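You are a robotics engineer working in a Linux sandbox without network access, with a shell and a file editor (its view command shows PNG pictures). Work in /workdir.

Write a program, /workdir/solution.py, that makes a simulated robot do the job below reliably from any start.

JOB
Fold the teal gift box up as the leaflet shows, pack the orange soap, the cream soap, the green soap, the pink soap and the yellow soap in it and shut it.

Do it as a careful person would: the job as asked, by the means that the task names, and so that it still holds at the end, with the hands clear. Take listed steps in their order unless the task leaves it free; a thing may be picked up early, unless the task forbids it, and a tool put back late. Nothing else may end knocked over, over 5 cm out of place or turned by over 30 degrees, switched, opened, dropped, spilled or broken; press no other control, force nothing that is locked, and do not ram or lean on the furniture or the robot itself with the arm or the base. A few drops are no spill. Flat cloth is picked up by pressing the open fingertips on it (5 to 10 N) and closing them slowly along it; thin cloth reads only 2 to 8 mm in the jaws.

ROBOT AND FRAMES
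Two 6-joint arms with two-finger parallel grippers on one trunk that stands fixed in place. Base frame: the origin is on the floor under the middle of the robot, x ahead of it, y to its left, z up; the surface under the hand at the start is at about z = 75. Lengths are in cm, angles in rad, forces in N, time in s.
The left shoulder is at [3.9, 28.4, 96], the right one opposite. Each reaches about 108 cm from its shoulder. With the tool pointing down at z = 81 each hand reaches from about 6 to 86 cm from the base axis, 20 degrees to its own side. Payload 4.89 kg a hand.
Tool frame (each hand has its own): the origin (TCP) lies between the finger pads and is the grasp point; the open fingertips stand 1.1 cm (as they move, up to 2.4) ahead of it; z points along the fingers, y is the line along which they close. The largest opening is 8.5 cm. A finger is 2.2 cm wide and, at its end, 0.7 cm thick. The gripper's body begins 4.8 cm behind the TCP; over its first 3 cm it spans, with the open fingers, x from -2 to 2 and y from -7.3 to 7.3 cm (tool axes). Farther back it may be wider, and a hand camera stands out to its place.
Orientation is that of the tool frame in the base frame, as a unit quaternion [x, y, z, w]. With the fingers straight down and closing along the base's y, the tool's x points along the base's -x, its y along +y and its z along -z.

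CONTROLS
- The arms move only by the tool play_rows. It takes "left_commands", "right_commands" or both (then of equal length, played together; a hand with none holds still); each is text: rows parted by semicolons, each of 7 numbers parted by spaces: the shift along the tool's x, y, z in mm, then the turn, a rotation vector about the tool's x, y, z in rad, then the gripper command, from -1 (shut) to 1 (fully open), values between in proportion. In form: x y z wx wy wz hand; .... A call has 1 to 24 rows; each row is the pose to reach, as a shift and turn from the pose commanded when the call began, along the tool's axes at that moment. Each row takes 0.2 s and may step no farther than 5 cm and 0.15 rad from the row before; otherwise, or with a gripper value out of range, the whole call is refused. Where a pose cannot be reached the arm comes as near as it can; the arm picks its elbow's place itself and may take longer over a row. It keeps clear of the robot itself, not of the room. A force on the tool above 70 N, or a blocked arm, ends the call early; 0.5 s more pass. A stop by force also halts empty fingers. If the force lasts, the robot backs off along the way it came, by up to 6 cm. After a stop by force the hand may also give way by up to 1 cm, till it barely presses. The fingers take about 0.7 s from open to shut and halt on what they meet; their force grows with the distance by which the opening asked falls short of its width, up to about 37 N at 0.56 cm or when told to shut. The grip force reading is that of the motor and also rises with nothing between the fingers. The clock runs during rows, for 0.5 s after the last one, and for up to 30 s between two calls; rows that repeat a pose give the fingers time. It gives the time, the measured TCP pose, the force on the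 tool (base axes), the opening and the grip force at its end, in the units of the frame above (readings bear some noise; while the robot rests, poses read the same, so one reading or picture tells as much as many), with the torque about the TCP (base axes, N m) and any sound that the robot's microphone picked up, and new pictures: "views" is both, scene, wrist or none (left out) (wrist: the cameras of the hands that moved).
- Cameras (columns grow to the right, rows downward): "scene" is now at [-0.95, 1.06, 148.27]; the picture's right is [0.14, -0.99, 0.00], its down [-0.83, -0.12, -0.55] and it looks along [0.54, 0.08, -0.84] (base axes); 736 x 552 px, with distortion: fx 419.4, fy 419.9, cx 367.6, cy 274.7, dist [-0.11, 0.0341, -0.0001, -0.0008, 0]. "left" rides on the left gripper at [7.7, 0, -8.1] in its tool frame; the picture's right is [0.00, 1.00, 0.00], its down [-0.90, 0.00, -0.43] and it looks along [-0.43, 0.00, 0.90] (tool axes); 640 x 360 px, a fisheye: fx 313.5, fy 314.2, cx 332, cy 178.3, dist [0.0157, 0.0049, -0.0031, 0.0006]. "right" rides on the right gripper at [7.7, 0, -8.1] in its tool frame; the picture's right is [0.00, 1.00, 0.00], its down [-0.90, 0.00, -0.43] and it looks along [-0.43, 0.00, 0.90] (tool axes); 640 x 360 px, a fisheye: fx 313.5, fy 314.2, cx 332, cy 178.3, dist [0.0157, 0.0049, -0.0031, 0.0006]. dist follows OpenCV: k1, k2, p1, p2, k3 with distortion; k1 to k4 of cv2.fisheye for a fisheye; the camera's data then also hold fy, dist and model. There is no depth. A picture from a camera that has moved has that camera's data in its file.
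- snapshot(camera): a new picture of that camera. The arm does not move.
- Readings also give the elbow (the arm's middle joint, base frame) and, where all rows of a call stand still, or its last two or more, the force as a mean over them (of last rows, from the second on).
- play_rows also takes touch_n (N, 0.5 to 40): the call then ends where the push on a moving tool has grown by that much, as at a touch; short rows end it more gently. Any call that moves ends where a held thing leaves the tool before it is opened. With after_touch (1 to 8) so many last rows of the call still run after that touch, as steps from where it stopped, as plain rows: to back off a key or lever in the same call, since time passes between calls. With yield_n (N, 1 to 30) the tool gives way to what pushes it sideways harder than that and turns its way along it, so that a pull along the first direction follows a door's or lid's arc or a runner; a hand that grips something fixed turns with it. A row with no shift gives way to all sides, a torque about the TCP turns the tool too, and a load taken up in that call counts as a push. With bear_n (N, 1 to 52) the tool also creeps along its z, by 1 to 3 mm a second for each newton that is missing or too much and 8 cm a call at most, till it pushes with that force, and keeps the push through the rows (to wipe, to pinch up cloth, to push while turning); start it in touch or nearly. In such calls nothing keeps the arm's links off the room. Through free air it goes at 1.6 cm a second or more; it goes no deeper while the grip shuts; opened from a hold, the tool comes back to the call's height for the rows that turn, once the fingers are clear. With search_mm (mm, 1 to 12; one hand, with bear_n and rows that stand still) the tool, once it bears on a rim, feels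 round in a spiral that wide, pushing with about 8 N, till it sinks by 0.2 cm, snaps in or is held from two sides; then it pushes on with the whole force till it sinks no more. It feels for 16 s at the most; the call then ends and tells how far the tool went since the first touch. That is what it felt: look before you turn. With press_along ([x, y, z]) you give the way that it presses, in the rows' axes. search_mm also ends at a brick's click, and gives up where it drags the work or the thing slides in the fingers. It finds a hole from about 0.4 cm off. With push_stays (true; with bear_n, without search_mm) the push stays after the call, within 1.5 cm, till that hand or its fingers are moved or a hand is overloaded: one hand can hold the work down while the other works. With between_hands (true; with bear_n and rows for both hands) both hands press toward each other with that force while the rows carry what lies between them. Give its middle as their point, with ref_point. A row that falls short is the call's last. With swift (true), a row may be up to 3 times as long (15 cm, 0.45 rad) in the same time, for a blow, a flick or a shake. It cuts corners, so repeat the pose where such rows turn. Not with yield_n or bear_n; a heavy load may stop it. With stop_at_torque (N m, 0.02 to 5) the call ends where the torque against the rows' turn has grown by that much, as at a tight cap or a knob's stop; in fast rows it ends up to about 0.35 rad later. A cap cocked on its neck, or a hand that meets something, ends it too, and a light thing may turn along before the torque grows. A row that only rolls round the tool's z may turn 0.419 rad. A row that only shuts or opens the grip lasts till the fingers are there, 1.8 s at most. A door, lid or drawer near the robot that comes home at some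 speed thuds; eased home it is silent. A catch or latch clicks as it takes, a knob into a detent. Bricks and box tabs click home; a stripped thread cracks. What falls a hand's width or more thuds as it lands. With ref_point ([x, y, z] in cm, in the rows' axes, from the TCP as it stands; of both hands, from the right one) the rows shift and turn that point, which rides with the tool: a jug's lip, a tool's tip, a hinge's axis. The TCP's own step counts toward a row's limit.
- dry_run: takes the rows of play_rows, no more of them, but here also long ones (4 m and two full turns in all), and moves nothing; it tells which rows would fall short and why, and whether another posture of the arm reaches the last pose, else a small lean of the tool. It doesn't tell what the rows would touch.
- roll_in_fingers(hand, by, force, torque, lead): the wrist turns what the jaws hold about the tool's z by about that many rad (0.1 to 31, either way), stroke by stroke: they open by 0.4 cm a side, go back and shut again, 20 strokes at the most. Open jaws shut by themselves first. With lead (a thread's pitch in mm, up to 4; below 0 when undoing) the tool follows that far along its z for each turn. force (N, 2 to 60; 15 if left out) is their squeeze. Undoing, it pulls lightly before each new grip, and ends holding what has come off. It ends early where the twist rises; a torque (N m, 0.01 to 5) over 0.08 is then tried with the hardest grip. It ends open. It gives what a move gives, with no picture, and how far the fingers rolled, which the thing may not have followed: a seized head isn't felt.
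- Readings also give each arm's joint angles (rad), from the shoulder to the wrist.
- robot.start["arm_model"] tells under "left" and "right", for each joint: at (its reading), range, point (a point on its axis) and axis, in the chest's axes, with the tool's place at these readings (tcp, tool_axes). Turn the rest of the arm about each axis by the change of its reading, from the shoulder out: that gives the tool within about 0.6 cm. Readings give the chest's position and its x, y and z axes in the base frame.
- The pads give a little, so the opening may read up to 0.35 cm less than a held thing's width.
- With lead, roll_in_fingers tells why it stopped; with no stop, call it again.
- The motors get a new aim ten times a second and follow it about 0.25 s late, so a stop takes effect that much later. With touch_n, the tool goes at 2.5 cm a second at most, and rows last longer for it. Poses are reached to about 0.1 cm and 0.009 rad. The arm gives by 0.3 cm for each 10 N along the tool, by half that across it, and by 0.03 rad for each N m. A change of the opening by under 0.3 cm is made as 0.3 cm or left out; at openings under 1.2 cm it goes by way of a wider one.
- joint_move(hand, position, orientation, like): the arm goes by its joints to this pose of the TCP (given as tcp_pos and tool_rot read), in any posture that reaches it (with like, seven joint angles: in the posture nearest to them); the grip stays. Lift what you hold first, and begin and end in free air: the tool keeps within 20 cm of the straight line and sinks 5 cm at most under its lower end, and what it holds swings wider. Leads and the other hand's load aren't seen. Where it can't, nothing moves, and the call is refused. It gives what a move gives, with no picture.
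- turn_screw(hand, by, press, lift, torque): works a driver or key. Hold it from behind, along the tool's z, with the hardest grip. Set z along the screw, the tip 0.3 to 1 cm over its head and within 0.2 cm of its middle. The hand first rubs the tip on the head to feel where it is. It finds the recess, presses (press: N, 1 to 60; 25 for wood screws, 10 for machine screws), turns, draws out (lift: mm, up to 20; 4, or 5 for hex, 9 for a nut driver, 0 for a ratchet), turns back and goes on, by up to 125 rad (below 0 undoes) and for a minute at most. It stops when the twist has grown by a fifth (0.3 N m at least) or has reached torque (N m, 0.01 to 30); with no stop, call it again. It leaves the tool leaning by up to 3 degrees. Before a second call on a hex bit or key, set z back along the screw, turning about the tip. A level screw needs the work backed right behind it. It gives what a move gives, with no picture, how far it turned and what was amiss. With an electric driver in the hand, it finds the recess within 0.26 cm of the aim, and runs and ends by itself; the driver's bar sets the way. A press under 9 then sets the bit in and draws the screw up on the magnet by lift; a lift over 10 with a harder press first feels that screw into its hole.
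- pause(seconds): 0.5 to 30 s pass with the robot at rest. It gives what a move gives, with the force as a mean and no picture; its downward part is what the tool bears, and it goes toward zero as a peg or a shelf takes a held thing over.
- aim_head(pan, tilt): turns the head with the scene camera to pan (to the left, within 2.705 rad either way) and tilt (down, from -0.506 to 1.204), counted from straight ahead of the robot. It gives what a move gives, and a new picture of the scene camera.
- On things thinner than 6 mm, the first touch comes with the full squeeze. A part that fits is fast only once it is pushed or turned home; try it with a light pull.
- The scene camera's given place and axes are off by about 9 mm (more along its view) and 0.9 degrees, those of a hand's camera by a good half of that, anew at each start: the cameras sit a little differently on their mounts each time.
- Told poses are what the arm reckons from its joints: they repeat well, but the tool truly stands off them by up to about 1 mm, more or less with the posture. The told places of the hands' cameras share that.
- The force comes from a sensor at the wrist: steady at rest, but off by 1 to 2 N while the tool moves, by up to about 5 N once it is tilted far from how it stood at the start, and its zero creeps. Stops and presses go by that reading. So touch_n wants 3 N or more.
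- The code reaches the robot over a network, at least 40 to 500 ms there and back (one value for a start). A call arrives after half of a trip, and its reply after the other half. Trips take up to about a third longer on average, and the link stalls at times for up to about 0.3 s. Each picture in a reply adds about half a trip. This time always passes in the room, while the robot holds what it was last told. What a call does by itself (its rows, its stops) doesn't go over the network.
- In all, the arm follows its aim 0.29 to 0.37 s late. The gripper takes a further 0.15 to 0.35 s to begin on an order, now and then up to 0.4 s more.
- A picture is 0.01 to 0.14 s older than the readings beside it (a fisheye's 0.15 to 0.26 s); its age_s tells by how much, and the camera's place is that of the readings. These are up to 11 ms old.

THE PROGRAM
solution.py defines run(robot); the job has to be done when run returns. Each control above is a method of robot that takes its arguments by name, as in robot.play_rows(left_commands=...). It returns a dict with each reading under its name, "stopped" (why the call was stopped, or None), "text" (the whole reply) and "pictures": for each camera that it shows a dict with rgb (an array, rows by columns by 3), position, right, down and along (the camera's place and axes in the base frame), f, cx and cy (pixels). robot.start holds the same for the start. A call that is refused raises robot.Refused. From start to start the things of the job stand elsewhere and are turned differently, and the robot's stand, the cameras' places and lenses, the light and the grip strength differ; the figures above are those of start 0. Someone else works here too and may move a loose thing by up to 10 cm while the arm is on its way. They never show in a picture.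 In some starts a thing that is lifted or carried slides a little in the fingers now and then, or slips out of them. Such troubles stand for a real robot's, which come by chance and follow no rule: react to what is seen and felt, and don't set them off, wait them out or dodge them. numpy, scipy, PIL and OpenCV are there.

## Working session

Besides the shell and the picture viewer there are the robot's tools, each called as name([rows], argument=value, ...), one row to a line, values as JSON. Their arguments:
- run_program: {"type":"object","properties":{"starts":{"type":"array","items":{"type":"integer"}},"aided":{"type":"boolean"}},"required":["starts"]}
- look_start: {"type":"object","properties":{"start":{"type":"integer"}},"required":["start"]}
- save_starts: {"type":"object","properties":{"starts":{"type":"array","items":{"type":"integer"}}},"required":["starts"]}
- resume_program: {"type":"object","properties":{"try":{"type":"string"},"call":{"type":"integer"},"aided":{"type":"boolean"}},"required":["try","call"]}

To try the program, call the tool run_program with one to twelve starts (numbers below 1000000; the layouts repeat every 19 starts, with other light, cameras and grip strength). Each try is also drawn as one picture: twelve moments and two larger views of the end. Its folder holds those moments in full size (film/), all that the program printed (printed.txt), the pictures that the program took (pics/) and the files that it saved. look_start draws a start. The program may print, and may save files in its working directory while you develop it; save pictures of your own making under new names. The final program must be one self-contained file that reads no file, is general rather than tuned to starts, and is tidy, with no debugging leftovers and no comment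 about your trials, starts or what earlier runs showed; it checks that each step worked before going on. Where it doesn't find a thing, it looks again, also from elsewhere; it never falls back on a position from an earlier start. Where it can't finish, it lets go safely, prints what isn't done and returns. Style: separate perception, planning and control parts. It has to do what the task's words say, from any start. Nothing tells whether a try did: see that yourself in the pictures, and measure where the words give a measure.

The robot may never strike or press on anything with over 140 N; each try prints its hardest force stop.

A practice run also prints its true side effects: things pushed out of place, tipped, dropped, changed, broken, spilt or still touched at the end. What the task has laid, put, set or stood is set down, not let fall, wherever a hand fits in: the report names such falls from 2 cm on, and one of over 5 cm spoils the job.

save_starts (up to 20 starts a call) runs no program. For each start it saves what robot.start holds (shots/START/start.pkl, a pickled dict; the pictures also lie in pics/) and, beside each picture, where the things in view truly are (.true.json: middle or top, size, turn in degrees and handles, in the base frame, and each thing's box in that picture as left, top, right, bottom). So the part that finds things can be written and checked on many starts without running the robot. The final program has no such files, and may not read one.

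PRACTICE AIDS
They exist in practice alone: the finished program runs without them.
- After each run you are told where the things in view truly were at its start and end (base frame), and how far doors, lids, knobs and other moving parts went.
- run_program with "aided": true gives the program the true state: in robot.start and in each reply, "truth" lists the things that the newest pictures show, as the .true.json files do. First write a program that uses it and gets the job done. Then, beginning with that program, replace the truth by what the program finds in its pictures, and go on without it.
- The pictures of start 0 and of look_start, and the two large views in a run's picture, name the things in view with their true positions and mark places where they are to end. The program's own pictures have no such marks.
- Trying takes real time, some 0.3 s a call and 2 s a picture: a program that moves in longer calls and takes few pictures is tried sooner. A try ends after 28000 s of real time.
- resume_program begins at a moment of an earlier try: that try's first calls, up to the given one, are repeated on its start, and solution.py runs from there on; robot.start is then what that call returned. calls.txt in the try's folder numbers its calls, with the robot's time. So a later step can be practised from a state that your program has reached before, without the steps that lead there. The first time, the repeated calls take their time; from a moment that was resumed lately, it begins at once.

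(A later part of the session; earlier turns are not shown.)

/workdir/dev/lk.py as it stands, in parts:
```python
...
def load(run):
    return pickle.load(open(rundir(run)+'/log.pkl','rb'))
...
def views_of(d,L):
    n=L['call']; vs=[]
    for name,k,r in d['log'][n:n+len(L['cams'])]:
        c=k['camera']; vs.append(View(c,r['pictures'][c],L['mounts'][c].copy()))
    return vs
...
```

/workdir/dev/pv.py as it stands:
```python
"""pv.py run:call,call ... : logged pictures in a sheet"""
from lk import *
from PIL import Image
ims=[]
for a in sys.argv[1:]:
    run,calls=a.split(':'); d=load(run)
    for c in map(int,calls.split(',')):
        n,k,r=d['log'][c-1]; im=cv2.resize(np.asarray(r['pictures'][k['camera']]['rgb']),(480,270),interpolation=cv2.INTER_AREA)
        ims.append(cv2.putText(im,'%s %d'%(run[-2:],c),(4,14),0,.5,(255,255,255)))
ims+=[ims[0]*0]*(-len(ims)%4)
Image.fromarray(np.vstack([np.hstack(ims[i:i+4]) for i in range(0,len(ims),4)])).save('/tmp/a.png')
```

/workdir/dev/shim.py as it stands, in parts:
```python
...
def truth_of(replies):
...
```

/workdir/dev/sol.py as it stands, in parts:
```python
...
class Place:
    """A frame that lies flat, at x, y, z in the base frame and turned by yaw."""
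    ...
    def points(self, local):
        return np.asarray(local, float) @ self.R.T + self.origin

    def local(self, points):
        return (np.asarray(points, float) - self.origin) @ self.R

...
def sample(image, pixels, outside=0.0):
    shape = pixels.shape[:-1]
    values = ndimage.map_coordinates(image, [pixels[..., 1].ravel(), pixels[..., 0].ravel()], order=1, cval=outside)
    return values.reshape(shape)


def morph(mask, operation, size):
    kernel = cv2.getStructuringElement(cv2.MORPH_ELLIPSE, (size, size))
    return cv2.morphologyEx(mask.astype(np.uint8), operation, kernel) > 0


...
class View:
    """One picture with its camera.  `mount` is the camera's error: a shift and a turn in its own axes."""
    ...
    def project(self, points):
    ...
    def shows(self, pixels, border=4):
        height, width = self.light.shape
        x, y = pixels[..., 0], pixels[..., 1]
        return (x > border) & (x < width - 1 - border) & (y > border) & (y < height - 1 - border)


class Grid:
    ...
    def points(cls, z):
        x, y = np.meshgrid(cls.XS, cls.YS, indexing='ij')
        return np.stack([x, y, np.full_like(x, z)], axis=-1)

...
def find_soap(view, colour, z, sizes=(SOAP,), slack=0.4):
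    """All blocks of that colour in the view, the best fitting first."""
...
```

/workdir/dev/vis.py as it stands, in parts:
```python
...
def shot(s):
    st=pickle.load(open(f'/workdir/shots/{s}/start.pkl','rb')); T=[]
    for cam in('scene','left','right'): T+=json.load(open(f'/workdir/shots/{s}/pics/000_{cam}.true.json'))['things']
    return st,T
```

```bash
cd /workdir/dev; cat shim.py; cat reg.py
```

```text
"""Development wrapper: logs each step and compares what is seen with the truth."""
import sys, time, traceback; sys.path.insert(0,'/workdir/dev')
import sol, numpy as np, pickle
from sol import *
from replay import Rec
NAMES={'lid flap':'flap','left lid wing':'left wing','right lid wing':'right wing'}
SH={'floor':'FL','left side':'LS','right side':'RS','left front ear':'LF','left back ear':'LB','right front ear':'RF','right back ear':'RB','front wall':'FW','wall top':'WT','inner wall':'IW','back wall':'BW','lid':'LID','flap':'FLAP','left wing':'LW','right wing':'RW'}
CAP=1750
def truth_of(replies):
    place=None; ang={}; soaps={}
    for r in replies:
        for t in (r.get('truth') or []) if isinstance(r,dict) else []:
            n=t['name']
            if n=='teal gift box': place=Place(t['centre'][0],t['centre'][1],t['yaw'],75.); ang['floor']=t['tilt']
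            elif n.startswith('teal') and 'now' in t: ang[NAMES.get(n[14:],n[14:])]=t['now']
            elif n.endswith('soap'): soaps[n[:-5]]=t
    return place,ang,soaps
def install(R,out,stop=None,override=False):
    def P(*a): out.append('[%d] '%len(R.log)+' '.join(map(str,a)))
    look0=Eyes.look; state={'ang':{}}
    def look(self,cams,*scans,**kw):
        n=len(R.log); rec=dict(call=n,cams=cams,scans=scans,kw=kw,place=(self.place.x,self.place.y,self.place.yaw,self.place.z),angles=dict(self.angles),mounts={k:v.copy() for k,v in self.mounts.items()})
        R.looks.append(rec)
        try: seen=look0(self,cams,*scans,**kw)
        except Failure: P('look FAILED'); raise
        tp,ta,_=truth_of([r for _,_,r in R.log[n:]]); p=self.place
        txt='  look sup %.2f'%seen.support
        if tp:
            e=tp.local(p.origin); txt+=' err %.2f %.2f %.1f'%(e[0],e[1],wrap(p.yaw-tp.yaw))
            for k,a in ta.items():
                if abs(a-state['ang'].get(k,0))>2.5 or abs(a-self.angles[k])>4: txt+=' %s=%.0f(%.0f)'%(SH[k],a,self.angles[k]); state['ang'][k]=a
        else:
            txt+=' at %.1f %.1f %.1f'%(p.x,p.y,p.yaw)
            for k,a in self.angles.items():
                if abs(a-state['ang'].get(k,0))>2.5: txt+=' %s=%.0f'%(SH[k],a); state['ang'][k]=a
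        P(txt); return seen
    Eyes.look=look
    cal0=Eyes.calibrate
    def cal(self,views):
        ok=cal0(self,views); tp,_,_=truth_of([r for _,_,r in R.log[-30:]]); p=self.place
        P('calib',ok,'z %.2f'%p.z,'at %.1f %.1f %.1f'%(p.x,p.y,p.yaw),*(['err %.2f %.2f %.2f'%(p.x-tp.x,p.y-tp.y,wrap(p.yaw-tp.yaw))] if tp else [])); return ok
    Eyes.calibrate=cal
    play0=Hands.play
    def play(self,paths,touch=None):
        if self.reply.get('time',0)>CAP: P('CAP'); raise SystemExit
        try: return play0(self,paths,touch)
        except Failure as e:
            P('  STOP',str(e)[:80],*[str(v)[:110] for k,v in self.reply.items() if 'out of reach' in k]); raise
        finally:
            if self.reply.get('heard'): P('  heard',self.reply['heard'])
    Hands.play=play
    def traced(cls,name):
        f=getattr(cls,name)
        def g(self,*a,**k):
            if name==stop: raise SystemExit
            if name in('slide','drag'): P(' ',name,*a[:-1],*['(%.0f %.0f %.0f)'%(p.x,p.y,p.yaw) for p in(self.eyes.place,a[-1])])
            else: P(name,*[x for x in a if isinstance(x,(int,str))],'t=%.0f'%self.hands.reply['time'])
            return f(self,*a,**k)
        setattr(cls,name,g)
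    for n in('fold_side','fold_ear','roll_front','raise_back','fold_wings','fold_flap','stand_lid','pack','shut','slide','drag','put_back','search'): traced(Job,n)
    sol.print=lambda *a: P('!!',*a)
    fs0=sol.find_soap
    def fs(view,colour,z,*a,**k):
        fits=fs0(view,colour,z,*a,**k)
        if k.get('slack')==0.1 or view.camera=='scene' or 'slack' not in k and not a or 77<z<79 and not(fits and fits[0].misfit<.12 and abs(fits[0].place.z-z)<.25): return fits
        t=truth_of([R.log[-1][2]])[2].get(colour); txt='  soap %s'%colour
        if fits:
            f=fits[0]; c=f.place.origin+Z*f.size[2]/2; txt+=' n%d h%.1f fit %.2f'%(len(fits),f.size[2],f.misfit)
            txt+=' err %.2f %.2f %.2f %.0f'%(*(c-t['centre']),wrap(f.place.yaw-t['yaw'],180)) if t else ' at %.1f %.1f %.1f %.0f'%(*c,f.place.yaw)
        else: txt+=' NONE'
        if t: txt+=' true %s %s tilt %s'%(t['centre'],t['yaw'],t.get('tilt'))
        P(txt); return fits
    sol.find_soap=fs
    return P
LAYOUTS=[(44,21,11),(53,6,-110),(54,24,-124),(37,14,-82),(47,5,-92),(52,31,-8),(48,18,-105),(49,6,-81),(41,25,-116),(38,15,-92),(52,22,-99),(44,25,-63),(54,17,-109),(42,23,-104),(38,12,-79),(45,22,-104),(35,17,-91),(40,21,-92),(39,22,-92)]
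def inject(R,P):
    """Practice faults, listed per layout in faults.json."""
    import json,os
    tp=truth_of([R.start])[0]
    if not tp or not os.path.exists('/workdir/dev/faults.json'): return
    lay=min(range(19),key=lambda i:np.hypot(tp.x-LAYOUTS[i][0],tp.y-LAYOUTS[i][1])+abs(wrap(tp.yaw-LAYOUTS[i][2]))/4)
    F=json.load(open('/workdir/dev/faults.json')).get(str(lay),{}); P('layout',lay,F)
    def once(owner,name,key,do):
        f=getattr(owner,name)
        def g(*a,**k):
            if F.pop(key,None): P('!! INJECT',key); return do()
            return f(*a,**k)
        setattr(owner,name,g)
    def fail(): raise Failure('injected')
    once(sol,'pinching_front','pinch',fail); once(sol,'drawing_down','draw',fail); once(Job,'tuck_flap','noflap',fail); once(Job,'lock_front','nolock',lambda:None)
    flap0=Job.tuck_flap
    def unguided(self):
        if not F.pop('unguided',None): return flap0(self)
        P('!! INJECT unguided'); self.assume(back_wall=90.0, left_wing=88.0, right_wing=88.0, lid=64.0)
        self.go(1, [at_corner(1, a, 0) for a in np.linspace(157, 185, 26)]); self.hands.wait(14); self.go(1, [at_corner(1, 185, 0, 0, 2)], 0.5)
    Job.tuck_flap=unguided
    put0=Job.put
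    def put(self,colour,grip,spot):
        at=F.pop(colour,None)
        if not at: return put0(self,colour,grip,spot)
        P('!! INJECT drop',colour,at); self.lift(grip,self.CARRY)
        pose=tip_pose((at[0],at[1],self.CARRY+grip.depth),turn(Z,at[2])@-V,gap=grip.width)._replace(gap=grip.width-0.4)
        self.cross(self.eyes.place.pose(pose),self.CARRY); self.go(1,[pose._replace(gap=grip.width+0.8)]*4)
        raise Failure('injected drop')
    Job.put=put
def main(robot,stop=None,show=25):
    R=Rec(robot); R.looks=[]; out=[]; inject(R,install(R,out,stop)); t=time.time()
    try: sol.run(R)
    except SystemExit: pass
    except Exception: out.append(traceback.format_exc()[-900:])
    finally:
        open('trace.txt','w').write('\n'.join(out)+'\n')
        print('\n'.join(out[-show:]) if show else '','\nreal %.0f s'%(time.time()-t),time.strftime('%H:%M:%S'),{k:round(v) for k,v in R.spent.items()}); R.save()
"""reg.py tag runs: replays all logged looks with the present code"""
from lk import *
from multiprocessing import Pool
import time
FIX={('lid',55,72):('lid',55,80),('flap',0,60):('flap',0,40),('flap',0,115):('flap',0,100)}
def one(run):
    d=load(run); out=[]
    for L in d['looks']:
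        if not L['scans'] or not any(k in s[0] for s in L['scans'] for k in KEYS): continue
        try: vs=views_of(d,L)
        except Exception: continue
        tp,ta=truth_at(d,L['call'],L['call']+len(vs))
        E=Eyes(None); E.place=Place(*L['place']); E.angles=dict(L['angles'])
        scans=[FIX.get(s,s) if FIXED else s for s in L['scans']]
        if L['scans'][0]==('lid',20,96): scans.append(('flap',0,90))
        if ('lid',0.1,55) in scans: scans=list(LID_SCANS)
        names=[n for s in scans for n in s[:-2]]
        if E.angles['front wall']==90 and E.angles['wall top']==83 and 'front wall' not in names: E.locked=LOCKED_FRONT
        if 'flap' not in names and 'lid' not in names and abs(E.angles['flap']-ta['flap'])>10: E.angles['flap']=ta['flap']
        s=E.follow(vs,E.place,scans,L['kw'].get('reach',1.0)); e=tp.local(s.place.origin)
        out.append((run,L['call']+len(vs),str(L['scans'][0]),e[0],e[1],wrap(s.place.yaw-tp.yaw),s.support,{n:(round(s.angles[n]),round(ta[n])) for n in names}))
    return out
KEYS=('back wall','lid','flap','wing','floor') if 'all' not in sys.argv[1] else ('',)
FIXED='base' not in sys.argv[1]
if __name__=='__main__':
    runs=[r.split('/')[-1] for p in sys.argv[2:] for r in sorted(glob.glob(f'/workdir/runs/{p}*'))]; t=time.time()
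    R=[x for o in Pool(2).map(one,runs,1) for x in o]; pickle.dump(R,open(f'/tmp/reg_{sys.argv[1]}.pkl','wb'))
    G={}
    for r in R: G.setdefault(r[2].replace('left ','').replace('right ',''),[]).append(r)
    for k,g in G.items():
        print(k,len(g),'sup %.2f min %.2f'%(np.mean([r[6] for r in g]),min(r[6] for r in g)),'rms %.2f %.2f %.2f'%tuple(np.sqrt(np.mean(np.array([r[3:6] for r in g])**2,0))))
        for r in g:
            if max(abs(r[3]),abs(r[4]))>.4 or abs(r[5])>1.6 or r[6]<.33 or any(abs(a-b)>10 for a,b in r[7].values()): print('    ',r[0][-11:],r[1],'%.2f %.2f %.1f sup %.2f'%r[3:7],r[7])
    print('time',time.time()-t)
```

```bash
cd /workdir/dev; cat > wb.py <<'E'
"""colour statistics per run and camera"""
from lk import *
from multiprocessing import Pool
def one(run):
    d=load(run); M=d['looks'][-1]['mounts'] if d['looks'] else None
    if M is None: return run,{}
    rows={}; first=d['looks'][0]['call']
    for i,(n,k,r) in enumerate(d['log']):
        if n!='snapshot': continue
        cam=k['camera']; tp,ta,soaps=shim.truth_of([r]); v=None
        def col(P):
            nonlocal v
            if v is None: v=View(cam,r['pictures'][cam],M[cam].copy())
            px=v.project(P); ok=v.shows(px)
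            if ok.mean()<.7: return None
            return [np.median(sample(im,px[ok])) for im in (v.red,v.blue,v.light)]
        if i<min(first,45) and tp:
            c=col(tp.points(np.array([(u,w,.3) for u in range(-6,7,2) for w in range(-6,15,2)],float)))
            if c and c[0]<-.3:
                rows.setdefault((cam,'teal'),[]).append(c)
                rows.setdefault((cam,'wood'),[]).append([np.median(im[morph(v.wood,cv2.MORPH_OPEN,9)]) for im in (v.red,v.blue,v.light)])
        if cam=='right' and i>250 or cam=='scene' and 30<i<45:
            for colour,t in soaps.items():
                if t.get('tilt',0)>3 or abs(t['centre'][2]-76.8)>.2: continue
                P=Place(*t['centre'][:2],t['yaw'],77.9).points(np.array([(u,w,0) for u in np.linspace(-2.3,2.3,15) for w in np.linspace(-1.6,1.6,11)]))
                c=col(P)
                if c and c[2]>60: rows.setdefault((cam,colour),[]).append(c)
    return run,rows
if __name__=='__main__':
    runs=[r.split('/')[-1] for p in ('055','056','057','058','059') for r in sorted(glob.glob(f'/workdir/runs/{p}*'))]
    R=dict(Pool(2).map(one,runs,1)); pickle.dump(R,open('/tmp/wb.pkl','wb'))
E
time python3 wb.py; cat > /tmp/p.py <<'E'
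import pickle,numpy as np
R=pickle.load(open('/tmp/wb.pkl','rb')); seen=set()
for run,rows in R.items():
    s=run.split('start')[1]
    if s in seen or ('right','cream') not in rows: continue
    seen.add(s)
    f=lambda k:'%5.2f %5.2f %3.0f'%tuple(np.median(rows[k],0)) if k in rows else ' '*15
    print('%3s'%s,'R:',*[f(('right',k))+'|' for k in('teal','wood','cream')],'S:',*[f(('scene',k))+'|' for k in('teal','wood','cream')],'L:',*[f(('left',k))+'|' for k in('teal','wood')])
E
python3 /tmp/p.py
```

```text
multiprocessing.pool.RemoteTraceback: 
"""
Traceback (most recent call last):
  File "/workdir/dev/wb.py", line 5, in one
    d=load(run); M=d['looks'][-1]['mounts'] if d['looks'] else None
  File "/workdir/dev/lk.py", line 8, in load
    return pickle.load(open(rundir(run)+'/log.pkl','rb'))
                       ~~~~^^^^^^^^^^^^^^^^^^^^^^^^^^^^^
FileNotFoundError: [Errno 2] No such file or directory: '/workdir/runs/056_start14/log.pkl'
"""

The above exception was the direct cause of the following exception:

Traceback (most recent call last):
  File "/workdir/dev/wb.py", line 31, in <module>
    R=dict(Pool(2).map(one,runs,1)); pickle.dump(R,open('/tmp/wb.pkl','wb'))
           ~~~~~~~~~~~^^^^^^^^^^^^
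FileNotFoundError: [Errno 2] No such file or directory: '/workdir/runs/056_start14/log.pkl'

real	0m13.065s
user	0m20.578s
sys	0m3.502s
Traceback (most recent call last):
  File "/tmp/p.py", line 2, in <module>
    R=pickle.load(open('/tmp/wb.pkl','rb')); seen=set()
                  ~~~~^^^^^^^^^^^^^^^^^^^^
FileNotFoundError: [Errno 2] No such file or directory: '/tmp/wb.pkl'
```

```bash
cd /workdir/dev; sed -i "s/for r in sorted(glob.glob(f'\/workdir\/runs\/{p}\*'))\]/for r in sorted(glob.glob(f'\/workdir\/runs\/{p}*')) if glob.glob(r+'\/log.pkl')]/" wb.py; time python3 wb.py 2>&1 | tail -5; python3 /tmp/p.py
```

```text
 10 R: -0.70 -0.04  71|  0.20 -0.38 106|  0.05 -0.17 151| S: -0.72 -0.03  73|  0.19 -0.39 100|                | L: -0.72 -0.02  71|  0.19 -0.37  96|
  3 R: -0.66 -0.05  94|  0.23 -0.42 129|  0.09 -0.18 175| S: -0.60 -0.09  91|  0.29 -0.46 115|                | L: -0.61 -0.09  76|  0.29 -0.46  99|
  4 R: -0.66 -0.06  91|  0.21 -0.42 135|  0.07 -0.19 181| S: -0.62 -0.05 108|  0.25 -0.41 135|                | L: -0.65 -0.02 112|  0.21 -0.37 157|
  7 R: -0.69 -0.01  83|  0.19 -0.37 130|  0.05 -0.14 174| S: -0.70  0.00  90|  0.19 -0.36 120|                | L: -0.67  0.00  88|  0.20 -0.35 129|
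 21 R: -0.69 -0.06  63|  0.22 -0.41  93|  0.07 -0.19 146| S: -0.68 -0.05  69|  0.22 -0.42  95|                | L: -0.65 -0.11  62|  0.25 -0.45  97|
 27 R: -0.60 -0.10  80|  0.26 -0.46 131|  0.12 -0.22 170| S: -0.60 -0.09 100|  0.26 -0.45 132|                | L: -0.61 -0.10  84|  0.26 -0.46 134|
 28 R: -0.62 -0.09  80|  0.27 -0.45 122|  0.11 -0.22 165| S: -0.58 -0.11  91|  0.30 -0.47 117|                | L: -0.59 -0.11  76|  0.30 -0.47 107|
 29 R: -0.65 -0.05  83|  0.25 -0.41 117|  0.09 -0.17 184| S: -0.65 -0.06  89|  0.24 -0.43 116|                | L: -0.65 -0.02  86|  0.24 -0.38 123|
 32 R: -0.68 -0.05  77|  0.22 -0.42 114|  0.08 -0.18 165| S: -0.70 -0.04  91|  0.20 -0.41 117|                | L: -0.69 -0.04  90|  0.21 -0.40 124|
 34 R: -0.69 -0.06  75|  0.21 -0.41 107|  0.06 -0.20 152| S: -0.76 -0.05  61|  0.18 -0.42  82|                | L: -0.61 -0.10  72|  0.28 -0.45 105|
 35 R: -0.65 -0.04  90|  0.24 -0.41 127|  0.10 -0.17 167| S: -0.70 -0.03  90|  0.20 -0.40 113|                | L: -0.68 -0.05  85|  0.23 -0.42 113|
 19 R: -0.64 -0.12  64|  0.27 -0.49 100|  0.10 -0.26 136| S: -0.59 -0.14  81|  0.27 -0.46 107|                | L: -0.64 -0.11  68|  0.26 -0.46 107|
 20 R: -0.71 -0.03  79|  0.19 -0.37 123|  0.04 -0.16 171| S: -0.63 -0.06  89|  0.25 -0.42 114|                | L: -0.63 -0.07  77|  0.25 -0.42 111|
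 22 R: -0.72 -0.01  76|  0.18 -0.37 113|  0.04 -0.14 153| S: -0.66 -0.04  93|  0.23 -0.41 118|                | L: -0.77  0.01  91|  0.13 -0.34 122|
 23 R: -0.68 -0.01  71|  0.22 -0.36 109|  0.07 -0.13 145| S: -0.63 -0.02  80|  0.26 -0.39 102|                | L: -0.65 -0.02  88|  0.23 -0.38 119|
 24 R: -0.63 -0.04  80|  0.25 -0.40 136|  0.10 -0.15 189| S: -0.64 -0.02 101|  0.23 -0.38 141|                | L: -0.60 -0.06  89|  0.26 -0.41 142|
 25 R: -0.61 -0.08  86|  0.29 -0.45 118|  0.13 -0.20 177| S: -0.68 -0.02 100|  0.22 -0.39 129|                | L: -0.66 -0.04  85|  0.24 -0.41 120|
 26 R: -0.65 -0.07  89|  0.23 -0.43 127|  0.09 -0.20 177| S: -0.64 -0.08  88|  0.24 -0.44 121|                | L: -0.62 -0.08  89|  0.26 -0.44 127|
 30 R: -0.62 -0.11  82|  0.25 -0.47 125|  0.12 -0.24 166| S: -0.57 -0.11 105|  0.29 -0.47 140|                | L: -0.66 -0.07  83|  0.21 -0.43 130|
 33 R: -0.62 -0.09  77|  0.26 -0.45 118|  0.12 -0.23 153| S: -0.65 -0.07  83|  0.25 -0.44 106|                | L: -0.61 -0.09  88|  0.27 -0.45 118|
 36 R: -0.68 -0.01  90|  0.19 -0.36 138|  0.06 -0.15 171| S: -0.65 -0.02  98|  0.22 -0.39 129|                | L: -0.64  0.01  88|  0.24 -0.34 129|
 37 R: -0.72  0.00  81|  0.17 -0.35 115|  0.03 -0.13 171| S: -0.65 -0.05  87|  0.24 -0.41 118|                | L: -0.64 -0.05  81|  0.25 -0.40 112|
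 39 R: -0.66 -0.05  81|  0.23 -0.41 123|  0.08 -0.17 180| S: -0.66 -0.04  96|  0.23 -0.41 121|                | L: -0.62 -0.05  91|  0.27 -0.42 121|
 40 R: -0.62 -0.05  91|  0.26 -0.40 125|  0.09 -0.16 214| S: -0.65 -0.03 111|  0.23 -0.39 147|                | L: -0.65 -0.04  87|  0.24 -0.39 118|
 43 R: -0.67 -0.06  63|  0.25 -0.41  99|  0.08 -0.15 143| S: -0.64 -0.06  75|  0.26 -0.42 106|                | L: -0.66 -0.06  64|  0.26 -0.41  98|
 44 R: -0.68 -0.05  81|  0.21 -0.40 118|  0.07 -0.18 174| S: -0.70 -0.02 100|  0.19 -0.39 130|                | L: -0.66 -0.05  78|  0.23 -0.40 117|
 46 R: -0.61 -0.10  85|  0.26 -0.46 131|  0.11 -0.21 186| S: -0.62 -0.09  91|  0.26 -0.46 120|                | L: -0.60 -0.12  66|  0.29 -0.49 100|
 48 R: -0.71 -0.01  85|  0.18 -0.36 133|  0.04 -0.14 188| S: -0.68 -0.00 101|  0.20 -0.37 134|                | L: -0.70 -0.00  82|  0.19 -0.36 127|
 49 R: -0.65 -0.07  89|  0.22 -0.43 129|  0.08 -0.19 179| S: -0.65 -0.07 111|  0.22 -0.43 146|                | L: -0.63 -0.06  87|  0.24 -0.42 131|
 50 R: -0.65 -0.02  78|  0.24 -0.37 109|  0.11 -0.15 181| S: -0.66 -0.04  88|  0.24 -0.41 114|                | L: -0.64 -0.04  82|  0.25 -0.40 111|
 51 R: -0.69 -0.03  79|  0.20 -0.39 120|  0.06 -0.16 171| S: -0.69  0.01  94|  0.20 -0.35 120|                | L: -0.65 -0.02  84|  0.24 -0.38 119|
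 53 R: -0.48 -0.13  86|  0.37 -0.47 128|  0.24 -0.26 178| S: -0.69 -0.02  89|  0.21 -0.39 115|                | L: -0.66 -0.05  85|  0.24 -0.41 119|
 54 R: -0.61 -0.07  94|  0.25 -0.43 143|  0.12 -0.20 160| S: -0.53 -0.11  99|  0.33 -0.48 128|                | L: -0.62 -0.06  91|  0.25 -0.42 128|
 55 R: -0.61 -0.11  70|  0.27 -0.46 106|  0.13 -0.22 151| S: -0.64 -0.10  77|  0.26 -0.46 104|                | L: -0.65 -0.11  75|  0.24 -0.47 100|
real	0m10.738s
user	0m18.422s
sys	0m2.134s
```

```bash
cd /workdir/dev; cat > /tmp/p2.py <<'E'
import sys; sys.path.insert(0,'/workdir/dev')
from lk import *
WOOD,TEAL=np.array([0.235,-0.41]),np.array([-0.655,-0.05])
def cast(v):
    H=cv2.GaussianBlur(np.histogram2d(v.blue.ravel(),v.red.ravel(),300,[(-1.5,1.5)]*2)[0],(0,0),2.5)
    o=np.array(list(itertools.product(np.arange(-.3,.3,.01),repeat=2)))
    a,b=[sample(H,(c+o+1.495)*100) for c in (WOOD,TEAL)]
    i=np.argmax(a*np.sqrt(b)); return o[i],a[i],b[i]
for run in ('059_start53','059_start54','059_start39'):
    d=load(run)
    for cam in('right','left','scene'):
        out=[]
        for i,(n,k,r) in enumerate(d['log']):
            if n=='snapshot' and k['camera']==cam:
                o,a,b=cast(View(cam,r['pictures'][cam],np.zeros(6))); out.append('%d:%.2f,%.2f(%d,%d)'%(i,*o,a,b))
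        print(run,cam,*out[::max(1,len(out)//9)])
E
python3 /tmp/p2.py
```

```text
059_start53 right 18:0.17,-0.09(799,701) 67:0.14,-0.07(1066,622) 123:0.16,-0.09(935,761) 236:0.17,-0.09(981,573) 295:0.15,-0.08(967,588) 322:0.17,-0.10(1105,25) 337:0.15,-0.09(1218,224) 353:0.15,-0.09(593,1) 369:0.16,-0.09(1151,493) 385:0.17,-0.10(1115,23)
059_start53 left 9:0.01,0.00(597,1283) 13:0.00,0.00(1175,645) 53:0.00,0.00(1027,720) 79:0.00,0.00(1337,567) 93:0.01,0.00(966,806) 132:0.00,0.00(1142,675) 173:0.00,0.00(1235,550) 190:0.01,0.00(1047,476) 216:0.01,0.00(1369,600) 250:0.00,0.00(1527,640) 272:0.00,0.00(1335,516) 291:0.00,0.00(1215,507) 425:0.00,0.00(1287,343)
059_start53 scene 5:-0.03,0.02(1052,280) 27:-0.03,0.02(1053,283) 341:-0.03,0.02(1092,175) 362:-0.03,0.02(1095,174) 383:-0.03,0.02(1096,171)
059_start54 right 18:0.03,-0.03(903,616) 73:0.03,-0.02(798,747) 161:0.02,-0.01(1201,529) 269:0.03,-0.02(1065,495) 298:0.02,-0.02(1015,605) 327:0.02,-0.02(889,460) 356:0.03,-0.03(892,633) 401:0.03,-0.03(896,636) 436:0.03,-0.03(894,615) 481:0.03,-0.03(899,626)
059_start54 left 9:0.03,-0.02(627,1452) 13:0.03,-0.02(1099,650) 53:0.03,-0.02(1244,769) 79:0.03,-0.02(1318,612) 93:0.03,-0.01(1012,852) 178:0.03,-0.02(1020,500) 193:0.04,-0.02(1347,660) 237:0.03,-0.02(1340,709) 250:0.03,-0.01(1396,567) 268:0.03,-0.02(1187,570) 452:0.03,-0.02(1140,283)
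059_start54 scene 5:0.10,-0.07(917,262) 27:0.10,-0.07(913,256)
059_start39 right 19:0.00,0.00(838,770) 45:-0.01,0.01(1179,624) 108:0.00,0.01(1181,808) 198:0.01,0.00(987,746) 254:0.00,0.00(1296,678) 278:0.00,0.00(1207,560) 307:0.00,0.00(1380,77) 332:-0.01,0.01(1142,377) 355:0.00,0.00(1215,380) 374:0.00,0.00(1240,338)
059_start39 left 9:0.05,-0.01(715,1376) 13:0.04,-0.01(1160,687) 60:0.05,-0.01(1328,858) 73:0.05,-0.01(1447,640) 87:0.05,-0.01(945,925) 167:0.05,-0.01(1043,538) 184:0.05,-0.01(1423,675) 218:0.04,-0.01(1514,711) 231:0.05,-0.01(1513,592) 250:0.05,-0.01(1371,587) 389:0.03,-0.01(1447,27)
059_start39 scene 5:-0.01,0.00(593,138) 28:-0.01,0.00(593,138)
```

save_starts(starts=[900000,900001,900002,900003,900004,900005,900006,900007,900008,900009,900010,900011,900012,900013,900014,900015,900016,900017,900018,900019])

```text
shots/900000: start.pkl, pics/000_scene.true.json, pics/000_right.true.json, pics/000_left.true.json
shots/900001: start.pkl, pics/000_scene.true.json, pics/000_right.true.json, pics/000_left.true.json
shots/900002: start.pkl, pics/000_scene.true.json, pics/000_right.true.json, pics/000_left.true.json
shots/900003: start.pkl, pics/000_scene.true.json, pics/000_right.true.json, pics/000_left.true.json
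shots/900004: start.pkl, pics/000_scene.true.json, pics/000_right.true.json, pics/000_left.true.json
shots/900005: start.pkl, pics/000_scene.true.json, pics/000_right.true.json, pics/000_left.true.json
shots/900006: start.pkl, pics/000_scene.true.json, pics/000_right.true.json, pics/000_left.true.json
shots/900007: start.pkl, pics/000_scene.true.json, pics/000_right.true.json, pics/000_left.true.json
shots/900008: start.pkl, pics/000_scene.true.json, pics/000_right.true.json, pics/000_left.true.json
shots/900009: start.pkl, pics/000_scene.true.json, pics/000_right.true.json, pics/000_left.true.json
shots/900010: start.pkl, pics/000_scene.true.json, pics/000_right.true.json, pics/000_left.true.json
shots/900011: start.pkl, pics/000_scene.true.json, pics/000_right.true.json, pics/000_left.true.json
shots/900012: start.pkl, pics/000_scene.true.json, pics/000_right.true.json, pics/000_left.true.json
shots/900013: start.pkl, pics/000_scene.true.json, pics/000_right.true.json, pics/000_left.true.json
shots/900014: start.pkl, pics/000_scene.true.json, pics/000_right.true.json, pics/000_left.true.json
shots/900015: start.pkl, pics/000_scene.true.json, pics/000_right.true.json, pics/000_left.true.json
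shots/900016: start.pkl, pics/000_scene.true.json, pics/000_right.true.json, pics/000_left.true.json
shots/900017: start.pkl, pics/000_scene.true.json, pics/000_right.true.json, pics/000_left.true.json
shots/900018: start.pkl, pics/000_scene.true.json, pics/000_right.true.json, pics/000_left.true.json
shots/900019: start.pkl, pics/000_scene.true.json, pics/000_right.true.json, pics/000_left.true.json
```

save_starts(starts=[900020,900021,900022,900023,900024,900025,900026,900027,900028,900029,900030,900031,900032,900033,900034,900035,900036,900037,900038,900039])

```text
shots/900020: start.pkl, pics/000_scene.true.json, pics/000_right.true.json, pics/000_left.true.json
shots/900021: start.pkl, pics/000_scene.true.json, pics/000_right.true.json, pics/000_left.true.json
shots/900022: start.pkl, pics/000_scene.true.json, pics/000_right.true.json, pics/000_left.true.json
shots/900023: start.pkl, pics/000_scene.true.json, pics/000_right.true.json, pics/000_left.true.json
shots/900024: start.pkl, pics/000_scene.true.json, pics/000_right.true.json, pics/000_left.true.json
shots/900025: start.pkl, pics/000_scene.true.json, pics/000_right.true.json, pics/000_left.true.json
shots/900026: start.pkl, pics/000_scene.true.json, pics/000_right.true.json, pics/000_left.true.json
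shots/900027: start.pkl, pics/000_scene.true.json, pics/000_right.true.json, pics/000_left.true.json
shots/900028: start.pkl, pics/000_scene.true.json, pics/000_right.true.json, pics/000_left.true.json
shots/900029: start.pkl, pics/000_scene.true.json, pics/000_right.true.json, pics/000_left.true.json
shots/900030: start.pkl, pics/000_scene.true.json, pics/000_right.true.json, pics/000_left.true.json
shots/900031: start.pkl, pics/000_scene.true.json, pics/000_right.true.json, pics/000_left.true.json
shots/900032: start.pkl, pics/000_scene.true.json, pics/000_right.true.json, pics/000_left.true.json
shots/900033: start.pkl, pics/000_scene.true.json, pics/000_right.true.json, pics/000_left.true.json
shots/900034: start.pkl, pics/000_scene.true.json, pics/000_right.true.json, pics/000_left.true.json
shots/900035: start.pkl, pics/000_scene.true.json, pics/000_right.true.json, pics/000_left.true.json
shots/900036: start.pkl, pics/000_scene.true.json, pics/000_right.true.json, pics/000_left.true.json
shots/900037: start.pkl, pics/000_scene.true.json, pics/000_right.true.json, pics/000_left.true.json
shots/900038: start.pkl, pics/000_scene.true.json, pics/000_right.true.json, pics/000_left.true.json
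shots/900039: start.pkl, pics/000_scene.true.json, pics/000_right.true.json, pics/000_left.true.json
```

save_starts(starts=[900040,900041,900042,900043,900044,900045,900046,900047,900048,900049,900050,900051,900052,900053,900054,900055,900056,900057,900058,900059])

```text
shots/900040: start.pkl, pics/000_scene.true.json, pics/000_right.true.json, pics/000_left.true.json
shots/900041: start.pkl, pics/000_scene.true.json, pics/000_right.true.json, pics/000_left.true.json
shots/900042: start.pkl, pics/000_scene.true.json, pics/000_right.true.json, pics/000_left.true.json
shots/900043: start.pkl, pics/000_scene.true.json, pics/000_right.true.json, pics/000_left.true.json
shots/900044: start.pkl, pics/000_scene.true.json, pics/000_right.true.json, pics/000_left.true.json
shots/900045: start.pkl, pics/000_scene.true.json, pics/000_right.true.json, pics/000_left.true.json
shots/900046: start.pkl, pics/000_scene.true.json, pics/000_right.true.json, pics/000_left.true.json
shots/900047: start.pkl, pics/000_scene.true.json, pics/000_right.true.json, pics/000_left.true.json
shots/900048: start.pkl, pics/000_scene.true.json, pics/000_right.true.json, pics/000_left.true.json
shots/900049: start.pkl, pics/000_scene.true.json, pics/000_right.true.json, pics/000_left.true.json
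shots/900050: start.pkl, pics/000_scene.true.json, pics/000_right.true.json, pics/000_left.true.json
shots/900051: start.pkl, pics/000_scene.true.json, pics/000_right.true.json, pics/000_left.true.json
shots/900052: start.pkl, pics/000_scene.true.json, pics/000_right.true.json, pics/000_left.true.json
shots/900053: start.pkl, pics/000_scene.true.json, pics/000_right.true.json, pics/000_left.true.json
shots/900054: start.pkl, pics/000_scene.true.json, pics/000_right.true.json, pics/000_left.true.json
shots/900055: start.pkl, pics/000_scene.true.json, pics/000_right.true.json, pics/000_left.true.json
shots/900056: start.pkl, pics/000_scene.true.json, pics/000_right.true.json, pics/000_left.true.json
shots/900057: start.pkl, pics/000_scene.true.json, pics/000_right.true.json, pics/000_left.true.json
shots/900058: start.pkl, pics/000_scene.true.json, pics/000_right.true.json, pics/000_left.true.json
shots/900059: start.pkl, pics/000_scene.true.json, pics/000_right.true.json, pics/000_left.true.json
```

```bash
cd /workdir/dev; cat > /tmp/p3.py <<'E'
import sys; sys.path.insert(0,'/workdir/dev')
from lk import *
import os
WOOD,TEAL=np.array([0.235,-0.41]),np.array([-0.655,-0.05])
def cast(v):
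    H=cv2.GaussianBlur(np.histogram2d(v.blue.ravel(),v.red.ravel(),300,[(-1.5,1.5)]*2)[0],(0,0),2.5)
    o=np.array(list(itertools.product(np.arange(-.3,.3,.01),repeat=2)))
    a,b=[sample(H,(c+o+1.495)*100) for c in (WOOD,TEAL)]
    i=np.argmax(a*np.sqrt(b)); return o[i],a[i],b[i]
A=[]
for s in sorted(map(int,os.listdir('/workdir/shots'))):
    st,T=shot(s)
    for cam in('scene','left','right'):
        v=View(cam,st['pictures'][cam],np.zeros(6)); o,a,b=cast(v)
        w=(np.hypot(v.red-WOOD[0]-o[0],v.blue-WOOD[1]-o[1])<.06)
        g=np.asarray(v.data['rgb'],float)[...,1]; noise=np.median(abs(g-cv2.GaussianBlur(g,(0,0),1.5))[morph(w,cv2.MORPH_ERODE,5)]) if w.sum()>3000 else 0
        if a>100 and b>5: A.append((s,cam,*o,np.median(v.light[w]),np.percentile(v.light[w],98),noise,a,b))
print(len(A))
for k,n in((2,'red'),(3,'blue'),(4,'light'),(5,'light98'),(6,'noise')):
    B=sorted(A,key=lambda r:r[k]); print(n,*['%d%s %.2f'%(r[0],r[1][0],r[k]) for r in B[:5]+B[len(B)//2:len(B)//2+1]+B[-6:]],sep=' | ')
E
python3 /tmp/p3.py
```

```text
233
red | 900016l -0.07 | 900035l -0.07 | 900042r -0.07 | 900052r -0.07 | 900020s -0.06 | 900003l 0.00 | 900023l 0.06 | 900048l 0.06 | 13r 0.08 | 900017r 0.08 | 900027r 0.08 | 900027s 0.11
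blue | 900052l -0.12 | 900014s -0.10 | 2l -0.07 | 900002s -0.07 | 900027s -0.07 | 900001r 0.00 | 900035l 0.06 | 900017l 0.07 | 900017s 0.08 | 900021r 0.08 | 900057r 0.08 | 900021s 0.10
light | 900037l 80.56 | 900005l 85.10 | 900020s 85.23 | 16l 85.57 | 900012l 88.73 | 900037s 117.50 | 900025r 148.70 | 900057r 149.53 | 900021s 152.91 | 900051l 153.00 | 900051r 160.37 | 900006r 165.17
light98 | 900037l 99.21 | 16l 103.46 | 900033l 105.86 | 900005l 108.11 | 900020s 108.23 | 900010s 144.14 | 900021s 181.84 | 900051r 182.70 | 900022s 185.96 | 900045l 186.49 | 900006r 187.38 | 900045s 187.77
noise | 900027r 0.45 | 900009r 0.45 | 900040r 0.48 | 8r 0.49 | 9r 0.49 | 13s 0.86 | 900051s 1.56 | 900004s 1.57 | 900013s 1.59 | 900026s 1.61 | 900056s 1.63 | 1s 1.63
```

```bash
cd /workdir/dev; tail -32 ../runs/059_start50/trace.txt | cut -c1-170; grep -n snapshot ../runs/059_start50/calls.txt | tail -14 | cut -d: -f1 | tr '\n' ' '; echo; python3 an.py 059_start51 059_start54 | cut -c1-170
```

```text
[330]   STOP stopped in row 8 (right hand): the force on the tool changed by as much as was a
[334]   look sup 0.72 err -0.01 -0.08 -0.9 WT=89(83) IW=90(97)
[335]   soap green n1 h2.2 fit 0.04 err 0.16 -0.10 0.20 -1 true [46.6, 28.8, 76.4] 70.0 tilt 0
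[335] pack pink t=840
[338]   soap pink n1 h2.2 fit 0.03 err 0.15 0.00 -0.10 -1 true [41.7, -15.6, 76.8] 156.0 tilt 0
[345]   soap pink n1 h2.2 fit 0.13 err 0.12 -0.03 -0.24 -0 true [49.1, 17.2, 82.7] 159.0 tilt 0
[347]   STOP stopped in row 9 (right hand): the force on the tool changed by as much as was a
[351]   look sup 0.79 err -0.03 -0.04 -0.7 WT=89(83) IW=90(97) RB=92(88)
[352]   soap pink n1 h2.2 fit 0.09 err 0.03 -0.06 0.08 -0 true [49.1, 17.2, 76.4] 159.0 tilt 0
[352] pack yellow t=869
[355]   soap yellow n1 h2.2 fit 0.03 err -0.01 0.11 -0.26 -1 true [48.5, -23.9, 76.8] 152.0 tilt 0
[357]   soap yellow n1 h2.2 fit 0.04 err -0.02 0.12 -0.28 -1 true [48.5, -23.9, 76.8] 152.0 tilt 0
[364]   soap yellow n1 h2.2 fit 0.04 err 0.25 -0.00 -0.31 0 true [43.8, 21.4, 83.0] 70.0 tilt 0
[366]   STOP stopped in row 9 (right hand): the force on the tool changed by as much as was a
[370]   look sup 0.77 err -0.05 -0.08 -0.6 WT=89(83) IW=90(97)
[371]   soap yellow n1 h2.2 fit 0.03 err 0.12 0.05 0.19 -1 true [43.8, 21.4, 76.4] 70.0 tilt 0
[371] shut t=901
[375]   look sup 0.79 err -0.07 -0.15 -0.7 WT=89(83)
[385]   look sup 0.47 err 0.08 0.19 -0.1 RW=88(88) WT=89(83) LID=64(64) IW=90(97)
[396]   look sup 0.79 err -0.04 0.02 -0.4 LW=88(89) WT=89(83) LID=92(89)
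[398]   look sup 0.72 err -0.04 0.04 -0.4 WT=89(83)
[408] !! Trying again: the lid is not shut
[412]   look sup 0.80 err -0.05 -0.11 -0.4 WT=89(83)
[412] shut t=1009
[415]   look sup 0.71 err 0.06 0.03 -0.3 WT=89(83)
[417]   look sup 0.70 err -0.02 0.04 -0.4 WT=89(83)
[427] !! Trying again: the lid is not shut
[431]   look sup 0.82 err -0.04 -0.09 -0.4 WT=89(83)
[431] shut t=1052
[434]   look sup 0.81 err -0.05 0.04 -0.4 WT=89(83)
[436]   look sup 0.74 err -0.03 0.06 -0.4 WT=89(83)
[446] !! Stopped, as the lid is not shut. Not done: shut the lid
385 396 397 398 411 412 415 416 417 430 431 434 435 436 
== 059_start51
  [376] shut : !! INJECT unguided
  [393] shut : !! Trying again: the flap is outside the box
  [427] shut : !! Stopped, as the flap is outside the box. Not done: shut the lid
== 059_start54
  [68] fold_side -1 : look sup 0.87 err 0.39 -0.19 0.6
  [343] pack pink : !! INJECT drop pink [1.5, -0.6, 25]
  [347] pack pink : !! Trying again: injected drop
  [354] pack pink : !! Trying again: something is in the way of the fingers
  [395] pack pink : !! Trying again: the pink soap is not in the box
  [404] pack pink : !! Trying again: something is in the way of the fingers
  [450] pack pink : !! Trying again: the pink soap is not in the box
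  [459] pack pink : !! Trying again: something is in the way of the fingers
  [505] pack pink : !! Stopped, as the pink soap is not in the box. Not done: pack the soaps, shut the lid
```

```bash
cd /workdir/dev; python3 pv.py 059_start50:396,397,398,417; cat > /tmp/p4.py <<'E'
import sys; sys.path.insert(0,'/workdir/dev')
from lk import *
d=load('059_start50'); L=[L for L in d['looks'] if L['call']==396][0]; P=Place(*L['place'])
for v in views_of(d,L):
    for c in SOAP_COLOURS:
        for f in find_soap(v,c,75.3): print(v.camera,c,P.local(f.place.origin).round(1),round(f.misfit,2),v.project(f.place.origin).round())
E
python3 /tmp/p4.py
```

```text
right cream [68.4 18.   0.3] 0.26 [  7. 237.]
right cream [ 5.5  7.1 -0.2] 0.29 [419. 184.]
```

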